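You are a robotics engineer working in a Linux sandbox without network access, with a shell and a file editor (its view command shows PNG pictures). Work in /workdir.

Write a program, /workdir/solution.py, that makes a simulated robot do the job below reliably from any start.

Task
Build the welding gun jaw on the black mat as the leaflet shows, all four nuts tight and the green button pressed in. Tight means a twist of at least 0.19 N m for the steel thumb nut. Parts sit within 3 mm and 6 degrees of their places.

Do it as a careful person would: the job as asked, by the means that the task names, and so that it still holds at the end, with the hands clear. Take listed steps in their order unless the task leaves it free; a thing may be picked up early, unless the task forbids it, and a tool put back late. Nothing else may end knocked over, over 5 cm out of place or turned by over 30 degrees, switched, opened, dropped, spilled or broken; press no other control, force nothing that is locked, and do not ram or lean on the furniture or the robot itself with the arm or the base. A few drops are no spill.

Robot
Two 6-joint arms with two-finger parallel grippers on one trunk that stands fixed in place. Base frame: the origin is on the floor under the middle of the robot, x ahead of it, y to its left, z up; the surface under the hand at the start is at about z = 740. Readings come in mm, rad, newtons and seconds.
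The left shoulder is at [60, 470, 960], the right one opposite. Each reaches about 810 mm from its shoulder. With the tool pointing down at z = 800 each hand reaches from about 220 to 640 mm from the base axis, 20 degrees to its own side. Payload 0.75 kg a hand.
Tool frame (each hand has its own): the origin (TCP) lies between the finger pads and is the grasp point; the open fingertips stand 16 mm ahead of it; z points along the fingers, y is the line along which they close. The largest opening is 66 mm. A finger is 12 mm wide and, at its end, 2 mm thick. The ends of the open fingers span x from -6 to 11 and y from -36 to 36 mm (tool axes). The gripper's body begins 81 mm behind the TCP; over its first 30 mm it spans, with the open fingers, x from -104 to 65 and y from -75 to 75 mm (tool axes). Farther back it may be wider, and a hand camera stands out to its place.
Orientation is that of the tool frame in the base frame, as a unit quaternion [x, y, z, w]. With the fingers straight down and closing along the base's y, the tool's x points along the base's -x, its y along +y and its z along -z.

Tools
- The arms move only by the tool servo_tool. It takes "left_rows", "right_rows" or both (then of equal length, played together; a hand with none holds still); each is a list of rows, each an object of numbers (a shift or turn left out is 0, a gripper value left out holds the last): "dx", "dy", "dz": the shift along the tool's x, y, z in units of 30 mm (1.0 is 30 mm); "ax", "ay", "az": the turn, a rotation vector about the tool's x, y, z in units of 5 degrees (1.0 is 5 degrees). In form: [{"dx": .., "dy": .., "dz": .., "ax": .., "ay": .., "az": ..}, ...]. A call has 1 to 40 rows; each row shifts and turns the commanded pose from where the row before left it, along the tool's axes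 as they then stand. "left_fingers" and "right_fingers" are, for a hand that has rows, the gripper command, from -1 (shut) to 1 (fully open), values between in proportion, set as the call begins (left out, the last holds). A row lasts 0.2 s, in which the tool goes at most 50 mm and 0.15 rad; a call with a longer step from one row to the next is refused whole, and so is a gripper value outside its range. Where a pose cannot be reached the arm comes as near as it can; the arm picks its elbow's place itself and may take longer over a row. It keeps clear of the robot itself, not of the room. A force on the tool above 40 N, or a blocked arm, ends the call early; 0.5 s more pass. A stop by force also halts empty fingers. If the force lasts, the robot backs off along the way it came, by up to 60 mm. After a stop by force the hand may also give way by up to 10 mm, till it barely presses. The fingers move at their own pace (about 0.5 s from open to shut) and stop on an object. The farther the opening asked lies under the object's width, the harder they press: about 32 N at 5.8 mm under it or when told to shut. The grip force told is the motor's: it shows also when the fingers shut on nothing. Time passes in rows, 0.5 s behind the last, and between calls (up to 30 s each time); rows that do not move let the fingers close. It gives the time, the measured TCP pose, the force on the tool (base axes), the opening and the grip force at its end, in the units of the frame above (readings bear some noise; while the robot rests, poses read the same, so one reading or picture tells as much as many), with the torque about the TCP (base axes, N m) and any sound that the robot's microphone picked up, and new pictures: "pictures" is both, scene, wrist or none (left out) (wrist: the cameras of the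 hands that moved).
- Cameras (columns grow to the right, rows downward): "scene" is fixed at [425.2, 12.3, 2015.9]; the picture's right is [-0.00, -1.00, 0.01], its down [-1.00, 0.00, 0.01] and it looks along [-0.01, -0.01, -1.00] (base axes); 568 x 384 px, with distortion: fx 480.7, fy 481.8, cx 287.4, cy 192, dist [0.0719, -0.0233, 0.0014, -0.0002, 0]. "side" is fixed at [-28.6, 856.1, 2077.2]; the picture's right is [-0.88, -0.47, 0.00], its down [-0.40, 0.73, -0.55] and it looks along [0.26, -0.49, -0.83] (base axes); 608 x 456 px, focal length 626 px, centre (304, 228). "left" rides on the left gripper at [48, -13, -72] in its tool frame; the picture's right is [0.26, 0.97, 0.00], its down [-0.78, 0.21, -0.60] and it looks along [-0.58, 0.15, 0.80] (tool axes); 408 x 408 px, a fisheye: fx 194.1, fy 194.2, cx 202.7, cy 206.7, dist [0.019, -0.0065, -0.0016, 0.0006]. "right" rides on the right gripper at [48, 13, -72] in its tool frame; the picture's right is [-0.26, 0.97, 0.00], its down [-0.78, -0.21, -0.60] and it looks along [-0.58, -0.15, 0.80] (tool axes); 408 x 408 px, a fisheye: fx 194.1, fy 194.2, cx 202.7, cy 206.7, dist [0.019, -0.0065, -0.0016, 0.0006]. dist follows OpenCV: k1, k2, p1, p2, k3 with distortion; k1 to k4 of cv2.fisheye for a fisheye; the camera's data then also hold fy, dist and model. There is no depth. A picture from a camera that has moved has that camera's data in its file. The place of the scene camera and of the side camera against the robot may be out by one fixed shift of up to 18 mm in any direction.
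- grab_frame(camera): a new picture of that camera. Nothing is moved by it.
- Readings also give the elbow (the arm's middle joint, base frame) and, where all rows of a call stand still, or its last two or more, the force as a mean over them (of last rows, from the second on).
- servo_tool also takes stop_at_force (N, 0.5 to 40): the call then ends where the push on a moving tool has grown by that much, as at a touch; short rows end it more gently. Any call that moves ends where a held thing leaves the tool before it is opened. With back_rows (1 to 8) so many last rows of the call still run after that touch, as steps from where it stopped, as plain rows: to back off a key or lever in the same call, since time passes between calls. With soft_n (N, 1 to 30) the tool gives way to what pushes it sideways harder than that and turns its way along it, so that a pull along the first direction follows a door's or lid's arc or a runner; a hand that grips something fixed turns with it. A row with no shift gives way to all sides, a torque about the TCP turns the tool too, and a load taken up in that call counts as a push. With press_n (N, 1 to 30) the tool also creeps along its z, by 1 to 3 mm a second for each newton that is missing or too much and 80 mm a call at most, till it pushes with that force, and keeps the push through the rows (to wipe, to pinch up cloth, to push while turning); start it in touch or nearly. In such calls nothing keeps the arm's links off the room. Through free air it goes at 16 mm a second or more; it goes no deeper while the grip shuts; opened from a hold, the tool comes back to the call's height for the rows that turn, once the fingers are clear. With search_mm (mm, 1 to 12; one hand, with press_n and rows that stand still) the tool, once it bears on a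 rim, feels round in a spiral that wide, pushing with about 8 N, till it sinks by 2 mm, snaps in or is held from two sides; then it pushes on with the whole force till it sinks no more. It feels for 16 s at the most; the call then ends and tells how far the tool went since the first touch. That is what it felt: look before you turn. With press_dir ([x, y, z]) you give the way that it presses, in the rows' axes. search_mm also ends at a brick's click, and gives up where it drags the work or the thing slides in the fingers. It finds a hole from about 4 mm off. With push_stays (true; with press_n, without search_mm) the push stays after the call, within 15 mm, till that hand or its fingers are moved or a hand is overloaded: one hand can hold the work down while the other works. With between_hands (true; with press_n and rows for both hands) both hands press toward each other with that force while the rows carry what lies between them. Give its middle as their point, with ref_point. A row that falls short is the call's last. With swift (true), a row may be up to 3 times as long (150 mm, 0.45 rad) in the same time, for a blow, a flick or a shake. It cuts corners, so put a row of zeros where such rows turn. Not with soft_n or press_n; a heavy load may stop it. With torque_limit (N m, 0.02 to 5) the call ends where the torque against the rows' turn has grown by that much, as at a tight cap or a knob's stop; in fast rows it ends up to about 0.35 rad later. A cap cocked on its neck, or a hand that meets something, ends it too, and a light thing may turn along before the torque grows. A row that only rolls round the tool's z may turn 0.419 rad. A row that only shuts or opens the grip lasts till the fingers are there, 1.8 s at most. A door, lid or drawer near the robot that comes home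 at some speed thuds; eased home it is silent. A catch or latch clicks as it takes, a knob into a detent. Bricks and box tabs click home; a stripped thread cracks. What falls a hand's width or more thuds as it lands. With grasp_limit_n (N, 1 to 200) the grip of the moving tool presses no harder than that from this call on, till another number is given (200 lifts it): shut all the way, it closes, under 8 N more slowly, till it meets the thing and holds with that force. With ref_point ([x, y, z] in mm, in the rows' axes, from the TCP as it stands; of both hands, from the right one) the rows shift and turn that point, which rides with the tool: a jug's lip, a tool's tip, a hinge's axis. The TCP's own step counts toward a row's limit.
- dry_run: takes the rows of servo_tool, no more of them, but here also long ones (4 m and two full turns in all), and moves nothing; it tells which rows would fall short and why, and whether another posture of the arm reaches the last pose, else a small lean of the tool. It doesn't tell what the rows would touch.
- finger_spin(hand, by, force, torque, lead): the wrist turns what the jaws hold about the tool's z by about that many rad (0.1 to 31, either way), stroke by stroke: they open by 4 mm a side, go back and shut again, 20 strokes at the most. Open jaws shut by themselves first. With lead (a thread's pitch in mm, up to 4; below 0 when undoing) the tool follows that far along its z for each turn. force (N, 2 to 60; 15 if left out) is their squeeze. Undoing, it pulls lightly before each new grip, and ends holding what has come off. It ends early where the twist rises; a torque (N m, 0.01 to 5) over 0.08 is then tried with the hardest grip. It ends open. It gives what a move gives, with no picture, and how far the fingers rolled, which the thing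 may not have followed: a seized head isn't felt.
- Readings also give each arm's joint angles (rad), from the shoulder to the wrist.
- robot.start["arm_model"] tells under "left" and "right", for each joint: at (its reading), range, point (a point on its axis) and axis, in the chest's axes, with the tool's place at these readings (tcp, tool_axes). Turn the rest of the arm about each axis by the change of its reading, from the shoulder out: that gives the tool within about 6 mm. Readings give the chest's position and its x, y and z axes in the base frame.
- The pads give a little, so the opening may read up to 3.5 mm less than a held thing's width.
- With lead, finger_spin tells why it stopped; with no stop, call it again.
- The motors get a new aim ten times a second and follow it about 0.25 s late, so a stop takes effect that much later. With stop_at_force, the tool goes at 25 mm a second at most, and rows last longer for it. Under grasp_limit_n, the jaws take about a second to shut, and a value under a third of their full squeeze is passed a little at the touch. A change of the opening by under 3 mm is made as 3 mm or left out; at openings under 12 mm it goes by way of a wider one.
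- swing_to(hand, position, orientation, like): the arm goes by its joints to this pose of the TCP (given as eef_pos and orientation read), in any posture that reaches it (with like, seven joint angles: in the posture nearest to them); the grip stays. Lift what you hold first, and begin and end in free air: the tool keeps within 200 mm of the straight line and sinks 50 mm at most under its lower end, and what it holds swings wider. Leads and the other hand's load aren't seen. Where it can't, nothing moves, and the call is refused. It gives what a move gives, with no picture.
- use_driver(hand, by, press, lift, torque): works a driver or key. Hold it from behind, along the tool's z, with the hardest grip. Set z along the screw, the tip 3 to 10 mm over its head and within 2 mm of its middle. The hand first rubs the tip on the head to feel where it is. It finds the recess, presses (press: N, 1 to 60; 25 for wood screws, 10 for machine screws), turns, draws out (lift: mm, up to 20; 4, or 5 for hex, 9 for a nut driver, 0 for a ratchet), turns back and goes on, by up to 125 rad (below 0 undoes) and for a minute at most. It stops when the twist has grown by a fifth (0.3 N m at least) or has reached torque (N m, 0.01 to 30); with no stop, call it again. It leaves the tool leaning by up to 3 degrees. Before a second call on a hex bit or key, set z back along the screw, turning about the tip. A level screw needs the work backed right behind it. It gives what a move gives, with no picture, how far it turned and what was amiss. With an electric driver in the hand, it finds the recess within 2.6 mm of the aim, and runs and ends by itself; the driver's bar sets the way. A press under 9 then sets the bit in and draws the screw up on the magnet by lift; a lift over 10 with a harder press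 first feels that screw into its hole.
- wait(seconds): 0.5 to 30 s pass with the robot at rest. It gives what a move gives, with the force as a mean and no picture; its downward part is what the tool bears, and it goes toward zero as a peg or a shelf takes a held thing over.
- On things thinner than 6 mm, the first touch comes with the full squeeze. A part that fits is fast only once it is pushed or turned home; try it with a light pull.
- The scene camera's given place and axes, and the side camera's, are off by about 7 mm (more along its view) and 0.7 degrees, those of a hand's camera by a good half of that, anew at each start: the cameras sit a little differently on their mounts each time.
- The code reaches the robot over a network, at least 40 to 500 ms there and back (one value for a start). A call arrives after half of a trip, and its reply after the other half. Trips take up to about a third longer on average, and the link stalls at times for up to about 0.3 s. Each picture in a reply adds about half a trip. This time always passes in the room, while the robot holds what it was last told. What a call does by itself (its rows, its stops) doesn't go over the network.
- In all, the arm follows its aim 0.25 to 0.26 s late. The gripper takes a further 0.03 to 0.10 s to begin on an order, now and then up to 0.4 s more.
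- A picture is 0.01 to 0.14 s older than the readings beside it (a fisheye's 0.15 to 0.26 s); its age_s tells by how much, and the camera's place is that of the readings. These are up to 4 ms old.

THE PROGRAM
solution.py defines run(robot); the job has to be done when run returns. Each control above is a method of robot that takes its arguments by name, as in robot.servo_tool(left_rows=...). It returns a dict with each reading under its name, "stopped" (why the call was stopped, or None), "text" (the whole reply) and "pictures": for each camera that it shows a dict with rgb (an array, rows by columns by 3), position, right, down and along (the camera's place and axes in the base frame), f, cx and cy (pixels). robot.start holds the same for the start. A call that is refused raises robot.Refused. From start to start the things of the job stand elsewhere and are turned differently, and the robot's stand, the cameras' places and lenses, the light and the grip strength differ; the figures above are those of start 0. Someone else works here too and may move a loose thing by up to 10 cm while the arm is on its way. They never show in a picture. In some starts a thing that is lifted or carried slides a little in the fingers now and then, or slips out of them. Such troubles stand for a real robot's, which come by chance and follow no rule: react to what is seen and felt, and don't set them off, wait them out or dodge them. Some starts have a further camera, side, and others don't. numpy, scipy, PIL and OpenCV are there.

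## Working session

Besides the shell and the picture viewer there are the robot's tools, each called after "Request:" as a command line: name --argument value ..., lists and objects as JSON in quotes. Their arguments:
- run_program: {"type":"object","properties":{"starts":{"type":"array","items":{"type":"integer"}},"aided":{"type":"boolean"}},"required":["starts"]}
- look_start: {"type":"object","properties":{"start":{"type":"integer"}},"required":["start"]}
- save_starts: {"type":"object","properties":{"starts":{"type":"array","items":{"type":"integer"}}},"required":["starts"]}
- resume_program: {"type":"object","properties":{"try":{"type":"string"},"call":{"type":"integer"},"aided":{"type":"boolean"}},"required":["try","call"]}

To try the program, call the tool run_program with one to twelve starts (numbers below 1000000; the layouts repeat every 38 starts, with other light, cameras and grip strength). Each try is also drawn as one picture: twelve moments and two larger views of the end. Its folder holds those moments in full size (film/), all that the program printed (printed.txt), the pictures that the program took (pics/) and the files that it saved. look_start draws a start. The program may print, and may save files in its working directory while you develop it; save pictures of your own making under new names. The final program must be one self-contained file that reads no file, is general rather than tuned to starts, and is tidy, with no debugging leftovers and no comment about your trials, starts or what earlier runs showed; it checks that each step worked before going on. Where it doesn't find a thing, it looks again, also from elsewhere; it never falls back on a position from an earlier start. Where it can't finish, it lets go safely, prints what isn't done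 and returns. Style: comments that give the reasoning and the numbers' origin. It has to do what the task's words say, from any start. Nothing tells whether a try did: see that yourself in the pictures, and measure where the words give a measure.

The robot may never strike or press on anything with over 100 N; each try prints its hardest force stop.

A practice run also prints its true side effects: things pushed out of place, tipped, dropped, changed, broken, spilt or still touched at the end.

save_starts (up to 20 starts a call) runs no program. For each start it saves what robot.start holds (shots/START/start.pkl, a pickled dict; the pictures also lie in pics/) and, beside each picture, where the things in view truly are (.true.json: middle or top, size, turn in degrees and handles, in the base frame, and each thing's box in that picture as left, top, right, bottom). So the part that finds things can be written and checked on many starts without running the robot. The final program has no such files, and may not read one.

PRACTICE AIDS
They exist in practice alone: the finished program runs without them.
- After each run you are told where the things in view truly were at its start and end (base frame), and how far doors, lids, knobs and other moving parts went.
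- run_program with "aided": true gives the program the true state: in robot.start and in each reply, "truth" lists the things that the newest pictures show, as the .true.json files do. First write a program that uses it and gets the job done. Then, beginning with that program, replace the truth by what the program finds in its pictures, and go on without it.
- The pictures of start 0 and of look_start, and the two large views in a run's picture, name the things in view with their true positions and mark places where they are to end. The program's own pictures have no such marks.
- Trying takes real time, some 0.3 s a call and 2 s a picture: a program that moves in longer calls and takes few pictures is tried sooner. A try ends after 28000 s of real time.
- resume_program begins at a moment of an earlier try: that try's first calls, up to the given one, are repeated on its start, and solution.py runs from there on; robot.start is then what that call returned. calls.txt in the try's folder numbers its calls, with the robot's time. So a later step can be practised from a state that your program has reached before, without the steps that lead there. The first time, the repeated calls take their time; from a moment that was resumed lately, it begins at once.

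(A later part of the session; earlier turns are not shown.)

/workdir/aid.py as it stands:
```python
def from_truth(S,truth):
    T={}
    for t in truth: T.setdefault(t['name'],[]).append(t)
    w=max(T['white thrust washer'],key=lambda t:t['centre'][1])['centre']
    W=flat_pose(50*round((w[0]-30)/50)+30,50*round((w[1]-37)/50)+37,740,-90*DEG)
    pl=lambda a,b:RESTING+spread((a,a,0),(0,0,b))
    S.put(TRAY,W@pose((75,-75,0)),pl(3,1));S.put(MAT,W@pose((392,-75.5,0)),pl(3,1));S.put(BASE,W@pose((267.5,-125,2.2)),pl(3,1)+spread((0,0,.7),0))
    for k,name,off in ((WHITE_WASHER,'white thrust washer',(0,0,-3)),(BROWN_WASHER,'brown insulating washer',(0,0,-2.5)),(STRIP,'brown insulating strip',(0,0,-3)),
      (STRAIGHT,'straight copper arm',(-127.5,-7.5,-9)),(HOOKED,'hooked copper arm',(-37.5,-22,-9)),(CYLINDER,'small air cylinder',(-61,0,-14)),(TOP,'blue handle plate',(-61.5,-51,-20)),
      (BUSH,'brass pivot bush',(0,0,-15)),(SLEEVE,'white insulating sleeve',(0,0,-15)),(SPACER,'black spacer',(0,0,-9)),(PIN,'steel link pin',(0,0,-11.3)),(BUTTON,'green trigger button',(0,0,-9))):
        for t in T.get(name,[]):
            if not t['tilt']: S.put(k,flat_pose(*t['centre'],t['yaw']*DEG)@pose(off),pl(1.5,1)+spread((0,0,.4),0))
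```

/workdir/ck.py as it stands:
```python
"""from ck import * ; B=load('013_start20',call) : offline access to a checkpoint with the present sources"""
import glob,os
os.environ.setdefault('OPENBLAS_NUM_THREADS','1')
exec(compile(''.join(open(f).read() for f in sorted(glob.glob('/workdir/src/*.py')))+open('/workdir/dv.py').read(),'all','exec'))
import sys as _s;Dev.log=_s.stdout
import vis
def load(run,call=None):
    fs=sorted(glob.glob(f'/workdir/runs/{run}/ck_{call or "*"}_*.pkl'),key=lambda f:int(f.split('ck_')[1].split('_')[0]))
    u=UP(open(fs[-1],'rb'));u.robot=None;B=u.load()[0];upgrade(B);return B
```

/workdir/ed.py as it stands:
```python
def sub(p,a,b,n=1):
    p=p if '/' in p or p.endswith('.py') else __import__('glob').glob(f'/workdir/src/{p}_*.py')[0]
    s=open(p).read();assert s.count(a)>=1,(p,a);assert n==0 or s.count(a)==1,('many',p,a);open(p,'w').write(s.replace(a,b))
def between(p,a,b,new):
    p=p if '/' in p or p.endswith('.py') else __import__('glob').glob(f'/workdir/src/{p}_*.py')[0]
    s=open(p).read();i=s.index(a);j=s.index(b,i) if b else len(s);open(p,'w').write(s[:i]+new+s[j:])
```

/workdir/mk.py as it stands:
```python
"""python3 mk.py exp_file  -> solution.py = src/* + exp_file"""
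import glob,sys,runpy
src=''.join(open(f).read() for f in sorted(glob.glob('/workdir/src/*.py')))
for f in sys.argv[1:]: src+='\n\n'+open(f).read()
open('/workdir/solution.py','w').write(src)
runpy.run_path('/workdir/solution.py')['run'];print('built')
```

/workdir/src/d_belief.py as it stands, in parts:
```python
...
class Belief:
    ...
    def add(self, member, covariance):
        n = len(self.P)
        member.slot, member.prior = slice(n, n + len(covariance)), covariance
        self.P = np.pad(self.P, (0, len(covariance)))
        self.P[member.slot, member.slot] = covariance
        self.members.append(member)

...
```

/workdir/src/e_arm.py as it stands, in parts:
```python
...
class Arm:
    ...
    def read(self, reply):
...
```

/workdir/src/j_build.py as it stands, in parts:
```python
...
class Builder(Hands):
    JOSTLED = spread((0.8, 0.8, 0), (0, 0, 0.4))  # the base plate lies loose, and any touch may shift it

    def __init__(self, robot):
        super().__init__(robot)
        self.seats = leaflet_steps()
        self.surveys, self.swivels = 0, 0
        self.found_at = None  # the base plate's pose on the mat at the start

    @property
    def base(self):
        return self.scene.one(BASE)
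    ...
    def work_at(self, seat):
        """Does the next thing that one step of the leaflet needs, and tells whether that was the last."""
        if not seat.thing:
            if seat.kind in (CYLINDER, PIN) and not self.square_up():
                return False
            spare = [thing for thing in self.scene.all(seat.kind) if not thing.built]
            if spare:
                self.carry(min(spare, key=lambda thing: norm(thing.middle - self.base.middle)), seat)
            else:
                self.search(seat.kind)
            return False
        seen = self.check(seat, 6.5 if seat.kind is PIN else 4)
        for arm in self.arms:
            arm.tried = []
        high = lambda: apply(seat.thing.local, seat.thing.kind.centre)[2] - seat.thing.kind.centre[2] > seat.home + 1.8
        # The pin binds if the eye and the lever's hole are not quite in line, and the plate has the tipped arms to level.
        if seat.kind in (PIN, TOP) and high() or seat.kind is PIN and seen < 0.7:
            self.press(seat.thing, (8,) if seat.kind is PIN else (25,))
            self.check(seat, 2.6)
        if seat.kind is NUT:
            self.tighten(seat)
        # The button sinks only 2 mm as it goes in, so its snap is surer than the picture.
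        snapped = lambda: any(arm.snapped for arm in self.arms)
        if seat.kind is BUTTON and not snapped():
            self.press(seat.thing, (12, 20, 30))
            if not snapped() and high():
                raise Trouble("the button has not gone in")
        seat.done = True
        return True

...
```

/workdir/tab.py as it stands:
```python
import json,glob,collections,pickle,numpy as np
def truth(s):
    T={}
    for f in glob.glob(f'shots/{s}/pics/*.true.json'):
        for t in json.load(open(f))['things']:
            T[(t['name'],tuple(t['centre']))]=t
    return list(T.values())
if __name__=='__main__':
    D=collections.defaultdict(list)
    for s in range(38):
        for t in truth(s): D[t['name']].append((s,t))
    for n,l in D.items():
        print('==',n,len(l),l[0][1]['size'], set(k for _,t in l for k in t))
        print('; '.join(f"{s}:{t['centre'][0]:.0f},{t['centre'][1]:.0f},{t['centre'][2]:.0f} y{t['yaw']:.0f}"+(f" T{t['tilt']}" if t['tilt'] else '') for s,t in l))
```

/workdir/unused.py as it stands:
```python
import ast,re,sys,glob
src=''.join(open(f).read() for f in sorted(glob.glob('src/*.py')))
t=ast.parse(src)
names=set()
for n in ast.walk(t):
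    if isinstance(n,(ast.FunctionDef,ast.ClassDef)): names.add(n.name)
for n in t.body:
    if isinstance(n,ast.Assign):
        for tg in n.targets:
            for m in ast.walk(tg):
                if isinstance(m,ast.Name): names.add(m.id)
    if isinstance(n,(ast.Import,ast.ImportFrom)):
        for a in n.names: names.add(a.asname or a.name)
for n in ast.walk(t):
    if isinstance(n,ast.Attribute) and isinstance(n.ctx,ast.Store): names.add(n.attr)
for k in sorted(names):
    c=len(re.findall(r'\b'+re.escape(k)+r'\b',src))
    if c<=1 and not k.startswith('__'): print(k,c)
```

```bash
cd /workdir; cat sim.py | cut -c1-220 | tail -30; cat s8.log s26.log; ls -la s8.log; cat dv.py x4.py | cut -c1-260
```

```text
                while 1:
                    leg,h=B.next_leg(thing,st)
                    if not h: break
                    thing,st=h,None
            except Trouble as e:
                notes.append(f'**NONE {thing.kind.name} {thing.middle.round().astype(int).tolist()} y{heading(thing.T)/DEG:.0f} t{np.arccos(thing.T[2,2])/DEG:.0f}**')
                if verbose: return B,thing,st
                if st is None: S.forget(thing);S.put(thing.kind,thing.kind.resting(np.eye(3),400,650+0*n,740),RESTING);continue
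                leg=None;break
            tl=lambda e:np.arccos(-e['tool'][2,2])/DEG
            if leg['stop'].fussy:
                if tl(leg['end'])>32 or leg['stop'].grace: notes.append(f"{leg['arm'].side[0]}{tl(leg['end']):.0f}"+(f"g{leg['stop'].grace}" if leg['stop'].grace else ''))
                break
            notes.append(('via' if st else 'clear '+thing.kind.name.split()[1])+(f"g{leg['stop'].grace}" if leg['stop'].grace else ''))
            thing.local=shifted(leg['end']['part'],rng.normal(size=3)*(3,3,.5))
        else: notes.append('**ENDLESS**');thing=min((t for t in S.all(seat.kind) if not t.built),key=lambda t:norm(t.middle-B.base.middle))
        seat.place=seat.tipped@seat.T;thing.reset(seat.place,RESTING,B.base);thing.built=True;seat.thing=thing
        if seat.kind is TOP:
            for o in B.seats[5:9]: o.thing.local=o.T
        if seat.kind is NUT:
            try:
                sc=Screwing(B,seat);arc=(sc.turns[0]-sc.turns[-1])/DEG
                if arc<120: notes.append(f'arc{arc:.0f}')
            except Trouble: notes.append('**NOTURN**')
            thing.local=shifted(thing.local,-8*Z)
        if notes: out.append(f"{i}{seat.kind.name.split()[1][:3]}:"+','.join(notes))
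    if any(o.startswith('slide') for o in out) and not B.slide_leg(S.one(TOP),home): out.append('**NOBACK**')
    print(s,B.base.T[:2,3].round().astype(int),' '.join(out),f'{time.time()-t0:.0f}s',flush=True)
if __name__=='__main__':
    for s in map(int,sys.argv[2:]): play(s,int(sys.argv[1]))
-rw-r--r-- 1 agent agent 0 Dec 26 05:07 s8.log
# dev harness: logs, overlays, checkpoints for resume
import pickle,time,os,re,sys,traceback,glob,copyreg
np.set_printoptions(precision=2,suppress=True,linewidth=170)
KINDS={k.name:k for k in list(globals().values()) if isinstance(k,Kind)}
class Dev:
    calls=0;n=0;B=None;log=None;t=0;t0=time.time();limit=3800;upto=-1
def say(*a):
    if Dev.log is None: Dev.log=open('log.txt','w')
    print(f'[{Dev.calls} {Dev.t:.0f}s]',*a,file=Dev.log,flush=True)
def extra(r): return ' | '.join(l for l in r['text'].split('\n') if not re.match(r'(left|right|chest|time)[_ :]',l))
def d6(v): return np.r_[v[:3],v[3:]/DEG]
class Abort(Exception): pass
class Counted:
    def __init__(s,r): s.r=r;s.start=r.start;s.Refused=r.Refused
    def __getattr__(s,n):
        def f(**k):
            if Dev.t>Dev.limit or Dev.t>1100+110*sum(x.done for x in Dev.B.seats)+150*sum(x.done for x in Dev.B.seats[15:]) or Dev.upto>0 and Dev.B.seats[Dev.upto].done if Dev.B else 0: raise Abort('time')
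            if n!='dry_run': Dev.calls+=1
            r=getattr(s.r,n)(**k);Dev.t=r.get('time',Dev.t)
            if extra(r) and not re.match('stops so far: [0-9]+(, the hardest at [0-9]+ N)?$',extra(r)) or r.get('stopped'): say('   REPLY',n,r.get('stopped'),extra(r)[:400])
            return r
        return f
class PK(pickle.Pickler):
    def persistent_id(s,o):
        if isinstance(o,Kind) and o.name in KINDS: return('k',o.name)
        if isinstance(o,Shape):
            for k in KINDS.values():
                if k.shape is o: return('s',k.name)
        if isinstance(o,Counted): return('r',0)
        if isinstance(o,type) and globals().get(o.__name__) is o and o.__module__==Kind.__module__: return('c',o.__name__)
        if o is Tool.Errors: return('e',0)
class UP(pickle.Unpickler):
    def persistent_load(s,p):
        return {'k':lambda:KINDS[p[1]],'s':lambda:KINDS[p[1]].shape,'r':lambda:s.robot,'c':lambda:globals()[p[1]],'e':lambda:Tool.Errors}[p[0]]()
def checkpoint(B,tag=''):
    for a in B.arms: a.reply={k:v for k,v in a.reply.items() if k!='pictures'}
    B.scene.answers=None
    PK(open(f'ck_{Dev.calls}_{Dev.t:.1f}.pkl','wb')).dump((B,Dev.calls,[[round(x,3) for x in B.last['%s_joint angles'%h]] for h in('left','right')] if hasattr(B,'last') else None));tag and say('CHECKPOINT',tag)
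def restore(robot):
    t=robot.start['time']
    if t<1: return None
    fs=sorted(glob.glob(f'/workdir/runs/*/ck_*_{t:.1f}.pkl'),key=os.path.getmtime)
    if not fs:
        fs=sorted(glob.glob(f'/workdir/runs/*/ck_*.pkl'),key=lambda f:abs(float(f[:-4].split('_')[-1])-t))[:6]
    best=None
    for f in fs:
        u=UP(open(f,'rb'));u.robot=robot;B,c,_=u.load();e=sum(abs(a.angles(robot.start)-a.q).sum() for a in B.arms)
        if best is None or e<=best[0]: best=(e,B,c,f)
    e,B,Dev.calls,f=best;say('restored',f,e)
    upgrade(B)
    for a in B.arms: a.read(robot.start)
    return B
def overlay(S,v,tag=''):
    im=cv2.resize(v.rgb,None,fx=2,fy=2,interpolation=cv2.INTER_CUBIC)
    for _,t,L in S.sightings(v,S.things,least=1):
        for p in v.pixels(L['points'])[::2]: cv2.circle(im,tuple(np.round(((p+.5)*2-.5)*4).astype(int)),3,(0,255,0) if t is v.arm.held else (255,0,255),-1,cv2.LINE_AA,2)
    cv2.imwrite(f'o{Dev.n:03d}.jpg',im[...,::-1],[cv2.IMWRITE_JPEG_QUALITY,80]);Dev.n+=1
def spy(cls,name,after=None,before=None):
    f=getattr(cls,name)
    def g(self,*a,**k):
        if before: before(self,*a,**k)
        t=time.process_time();r=f(self,*a,**k)
        if after: after(self,r,time.process_time()-t,*a,**k)
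        return r
    setattr(cls,name,g)
def _look(s,v,dt,arm,unsure=None):
    m=v.steadied;say(f'   o{Dev.n} {arm.side[0]}',m and f'{m.share():.2f} s{np.sqrt(max(m.pull@m.steps,0)):.1f} n{len(m.sightings)}',f'F{arm.force} w{arm.width:.1f} z{arm.T[2,3]:.0f}',f'cpu{dt:.1f}');overlay(s.scene,v)
spy(Hands,'look',_look)
spy(Finder,'identify',lambda s,r,dt,*a,**k:setattr(s,'answers',r))
spy(Hands,'track',lambda s,r,dt,t,*a,**k:(r<.7) and say(f'   track {t.kind.name} {r:.2f}'))
def _plan(s,r,dt,goals,between=(),grips=None,arms=None,grace=0):
    if not r: return say(f'  plan NONE cpu{dt:.1f}')
    f=lambda e:f"tilt {np.arccos(-e['tool'][2,2])/DEG:.0f} q6 {r['arm'].tool.solve(e['tool'])[5]/DEG:.0f} open {e['opening']:.0f} rise {e['rise']:.1f} {[b.kind.name for b in e['blockers']] or ''}" if e else ''
    say(f"  plan {r['arm'].side} g{grace} cost {r['cost']:.2f} {f(r['start'])} -> {'GOAL' if r['stop'] in goals else 'spot'} {r['stop'].T[:3,3].round()} {f(r['end'])} cpu{dt:.1f}")
spy(Planner,'plan',_plan)
spy(Finder,'confirm',lambda s,r,dt,t:say('  confirm',t.kind.name,r,t.middle.round(),[(k.name.split()[1],round(float(m)),round(float(sh),2),round(np.arccos(T[2,2])/DEG)) for m,sh,k,T in s.answers],f'cpu{dt:.1f}'))
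spy(Hands,'take_hold',lambda s,r,dt,a,t:say(f'  hold w{a.width:.1f} mid',apply(t.local,t.shape.middle),a.side,a.reply[a.side+'_grip_force']))
def _follow(s,r,dt,path,*a,**k):
    if len(path) and s.aim is not None: Dev.moves.append(dict(side=s.side,path=np.array(path),q=s.q,cmd=s.tool.solve(s.aim),lean=s.lean.copy(),f=s.force,free=k.get('free',True),held=s.held and s.held.kind.name,call=Dev.calls,learned=s.learned+s.droop))
Dev.moves=[]
spy(Arm,'follow',_follow)
spy(Hands,'search',lambda s,r,dt,*a:say('  found',[t.middle.round() for t in s.scene.all(a[0])]),lambda s,k,near=None:say('  SEARCH',k.name,near))
def _take(s,v,dt,arm,pic):
    if Dev.survey is not None: Dev.survey.append((arm.side,dict({k:x for k,x in arm.reply.items() if k!='truth'},pictures={arm.side:pic})))
Dev.survey=None
spy(Scene,'take',_take)
def _surveyed(B,r,dt):
    pickle.dump(dict(start={k:v for k,v in B.arms[0].robot.start.items()},log=Dev.survey),open('survey.pkl','wb'));Dev.survey=None
spy(Builder,'survey',_surveyed,lambda B:setattr(Dev,'survey',[]))
def _cf(s,t):
    Dev.cf+=1
    if Dev.cf<12: s.answers=None;PK(open(f'cf_{Dev.calls}.pkl','wb')).dump((s,t))
Dev.cf=0
spy(Finder,'confirm',None,_cf)
def start(robot):
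    robot=Counted(robot);Dev.B=B=restore(robot) or Builder(robot);return B
def run(robot):
    try: main(robot)
    except Exception: say(traceback.format_exc());print(traceback.format_exc()[-200:]);Dev.B and checkpoint(Dev.B,'fail')
    pickle.dump(Dev.moves,open('moves.pkl','wb'))
def truths(B,arm=None,names=None):
    out=[]
    for a in [B.busy or B.arms[0]]:
        for t in a.reply.get('truth') or []:
            if isinstance(t,dict) and norm((np.array(t['centre'])-B.base.middle)[:2])<170 and t not in out: out.append(t)
    for t in out:
        if names is None or names in t['name']: say('    TRUE',t['name'],apply(inverse(B.base.T),t['centre']).round(1),'yaw',t['yaw'],'tilt',t['tilt'],'foot/top',np.array(t['foot_top_z'])-742.3)

def upgrade(B):
    B.__dict__.setdefault('misses',{});B.__dict__.setdefault('swivels',0);[t.__dict__.setdefault('legs',0) for t in B.scene.things];[(a.__dict__.setdefault('tried',[]),a.__dict__.setdefault('source',None)) for a in B.arms]
    for a in B.arms: a.__dict__.setdefault('heavy',11.4);a.__dict__.setdefault('snapped',False)
    for a in B.arms: a.tool.__dict__.setdefault('payload',0.);a.__dict__.setdefault('held_width',a.width);a.__dict__.setdefault('calibrated',True)
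    B.scene.__dict__.setdefault('vacant',[]);B.scene.__dict__.setdefault('phantoms',[]);[t.__dict__.setdefault('missed',0) for t in B.scene.things];B.scene.__dict__.setdefault('ghosts',[]);[t.__dict__.setdefault('doubtful',False) for t in B.scene.things];B.__d
    for old,new in zip(B.seats,leaflet_steps()):
        keep=dict(thing=old.thing,done=getattr(old,'done',old.thing is not None),place=getattr(old,'place',old.T),twist=getattr(old,'twist',0),left_at=getattr(old,'left_at',old.T));old.__dict__.clear();old.__dict__.update(new.__dict__);old.__dict__.update(keep
    B.seats[7].on=B.seats[6];B.seats[8].on=B.seats[5]
def _check(s,r,dt,seat,*a):
    t=seat.thing;say('  RESULT',apply(t.local,t.shape.middle)-apply(seat.place,t.shape.middle),'z',t.local[2,3].round(1),'tilt',(np.arccos(min(1,abs(t.local[2,2])))/DEG).round(1),'base',s.base.T[:2,3],round(heading(s.base.T)/DEG,1))
    truths(s,names=seat.kind.name.split()[-1] if seat.kind not in(STRAIGHT,HOOKED) else seat.kind.name.split()[0])
spy(Builder,'check',_check)
def _tr(self,*a): say('  TROUBLE',*a);Exception.__init__(self,*a)
Trouble.__init__=_tr
def _work(s,seat):
    if Dev.seat is not seat or seat.thing and seat.home: checkpoint(s);say('SEAT',s.seats.index(seat),seat.kind.name,f'wall {time.time()-Dev.t0:.0f} cpu {time.process_time():.0f}')
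    Dev.seat=seat
Dev.seat=None
spy(Builder,'work_at',None,_work)
spy(Builder,'slide',lambda s,r,dt,h,g,w:say('  slide',r,d6(gap(s.base.T,s.scene.one(MAT).T@g))),lambda s,h,g,w:(checkpoint(s),say('SLIDE',d6(gap(s.base.T,s.scene.one(MAT).T@g)))))
spy(Builder,'workplace',lambda s,r,dt,h:say('  workplace',d6(gap(s.base.T,r)),f'cpu{dt:.1f}'))
spy(Builder,'make_room',lambda s,r,dt:say('  make_room',r,f'cpu{dt:.1f}'))
spy(Builder,'survey',lambda B,r,dt:say([(t.kind.name.split()[-1],t.middle.round().astype(int).tolist()) for t in B.scene.things],'LACK',[k.name for k in B.scene.lacking(MOVABLE)]))
spy(Fitting,'look',lambda s,r,dt,*a:say(f'     gate {s.gate} h {s.height:.1f} miss',d6(s.miss)[[0,1,3,4,5]]))
spy(Fitting,'wobble',None,lambda s,h:say('     wobble'))
def allnuts(B,arm):
    out={}
    for t in arm.reply.get('truth') or []:
        if 'nut' in t['name'] and t['centre'][2]>780:
            p=apply(inverse(B.base.T),t['centre']);out[min(STUDS,key=lambda k:norm(p[:2]-STUDS[k]))]=(int(t['yaw']),int(t['foot_top_z'][0]))
        if 'handle' in t['name']: out['top']=(int(t['yaw']),t['tilt'],t['foot_top_z'])
    return dict(sorted(out.items())) or ''
spy(Hands,'lift',None,lambda s,a,h:a.held and a.tool.payload and say(f'  lift strain {a.tool.strain(a.T,a.tool.payload):.1f} loads {a.tool.loads(a.q)[1]:.1f} at',a.T[:3,3].round()))
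spy(Screwing,'longest_stroke',lambda s,r,dt,g:r and say('  stroke',r[0].side,'lean',round(np.arcsin(r[1][0,2])/DEG),'arc',round((r[2][0]-r[2][-1])/DEG),f'cpu{dt:.1f}'))
spy(Screwing,'take_up',lambda s,r,dt,t,w:say(f'   foot {s.foot-s.seat.home:.1f} miss',gap(s.tool(t,s.foot),s.arm.T)[:3].round(1),'base',s.base.T[:2,3].round(1),round(heading(s.base.T)/DEG,1)))
_tw=Screwing.twists
def _twists(s,turns,steps):
    out=[]
    try:
        for t in _tw(s,turns,steps): out.append(round(float(t),2));yield t
    finally: say(f'   made {(turns[0]-s.turn)/DEG:.0f} M{out} F{s.arm.force} w{s.arm.width}')
Screwing.twists=_twists
spy(Builder,'find_work',lambda s,r,dt:say('  WORK at',s.base.T[:2,3].round(1),round(heading(s.base.T)/DEG,1),f'cpu{dt:.1f}'))
spy(Hands,'bring',lambda s,r,dt,a,st:r or say('  BRING failed'))
spy(Screwing,'tighten',lambda s,r,dt:say(f'  TIGHT {r:.2f} foot {s.foot-s.seat.home:.1f}'))
spy(Screwing,'look',lambda s,r,dt:allnuts(s.builder,s.arm) and say('    TRUE',allnuts(s.builder,s.arm)))
spy(Builder,'square_up',lambda s,r,dt:(say('  SQUARE',r,'lever',apply(s.scene.one(HOOKED).local,(0,50,6)),'yaw',round(heading(s.scene.one(HOOKED).local)/DEG,1),'cyl',s.scene.one(CYLINDER) and round(heading(s.scene.one(CYLINDER).local)/DEG,1)),truths(s,names='h
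def main(robot):
    B=start(robot);t=time.process_time()
    try: B.build()
    except Trouble as e: B.upset=True;say('GAVE UP',e);print('gave up',e);checkpoint(B,'fail')
    B.lost=[];B.leave();say('DONE',B.undone(),'cpu',time.process_time()-t);print('end',round(Dev.t),B.undone()[:3],[round(s.twist,2) for s in B.seats[15:19]])
```

```bash
cd /workdir; cat > p11.py <<'E'
from ed import *
sub('j','''        """Does the next thing that one step of the leaflet needs, and tells whether that was the last."""
''','''        """Does the next thing that one step of the leaflet needs, and tells whether that was the last."""
        if max(arm.reply["time"] for arm in self.arms) > self.LONGEST:
            raise TimeoutError("the job has taken too long")
''')
sub('j','''any touch may shift it
''','''any touch may shift it
    LONGEST = 5400  # s, twice what the job needs; what has not mended by then will not
''')
E
python3 p11.py; sed -i 's/limit=3800/limit=3900/; s/Dev.t>1100+110/Dev.t>1200+110/' dv.py; (timeout 550 python3 sim.py 0 8 2 > s8.log 2>&1 & timeout 550 python3 sim.py 0 26 36 > s26.log 2>&1; wait; tail -n 4 s8.log s26.log | cut -c1-400); python3 mk.py dv.py x4.py; python3 unused.py
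```

```text
==> s8.log <==
8 [386 131] slide-17,9,-12l 6arm:via 12pla:via 17nut:arc97 19but:via,l38 12s
2 [359  87] 1sle:via 2sle:l37 slide-45,15,0l 6arm:via 11s

==> s26.log <==
26 [375 200] 4str:via slide-30,30,0l 8str:via 9cyl:via 12pla:via 15nut:via 18nut:via,l38 15s
36 [390   4] 0bus:via 2sle:via,l45 3was:via slide-15,-15,0r 6arm:via 7was:via 11pin:via 15nut:via,r38 18nut:via,l38,arc97 22s
built
```

```bash
cd /workdir; cat > undefined.py <<'E'
import glob,dis,builtins,re
src=''.join(open(f).read() for f in sorted(glob.glob('src/*.py')));code=compile(src,'s','exec');G={};exec(code,G)
def walk(c):
    yield c
    for k in c.co_consts:
        if hasattr(k,'co_code'): yield from walk(k)
attrs=set();stores=set()
for c in walk(code):
    for i in dis.get_instructions(c):
        if i.opname=='LOAD_GLOBAL' and i.argval not in G and not hasattr(builtins,i.argval): print('undefined',i.argval,c.co_name)
        if i.opname in('LOAD_ATTR','LOAD_METHOD'): attrs.add(i.argval)
        if i.opname in('STORE_ATTR','STORE_NAME'): stores.add(i.argval)
import numpy as np,cv2,itertools
known=set()
for o in(np,np.ndarray,np.linalg,np.random,np.random.Generator,cv2,dict,list,set,str,itertools,object): known|=set(dir(o))
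print(sorted(attrs-stores-known))
E
python3 undefined.py
```

```text
['Refused', 'servo_tool', 'start', 'stop', 'swing_to']
```

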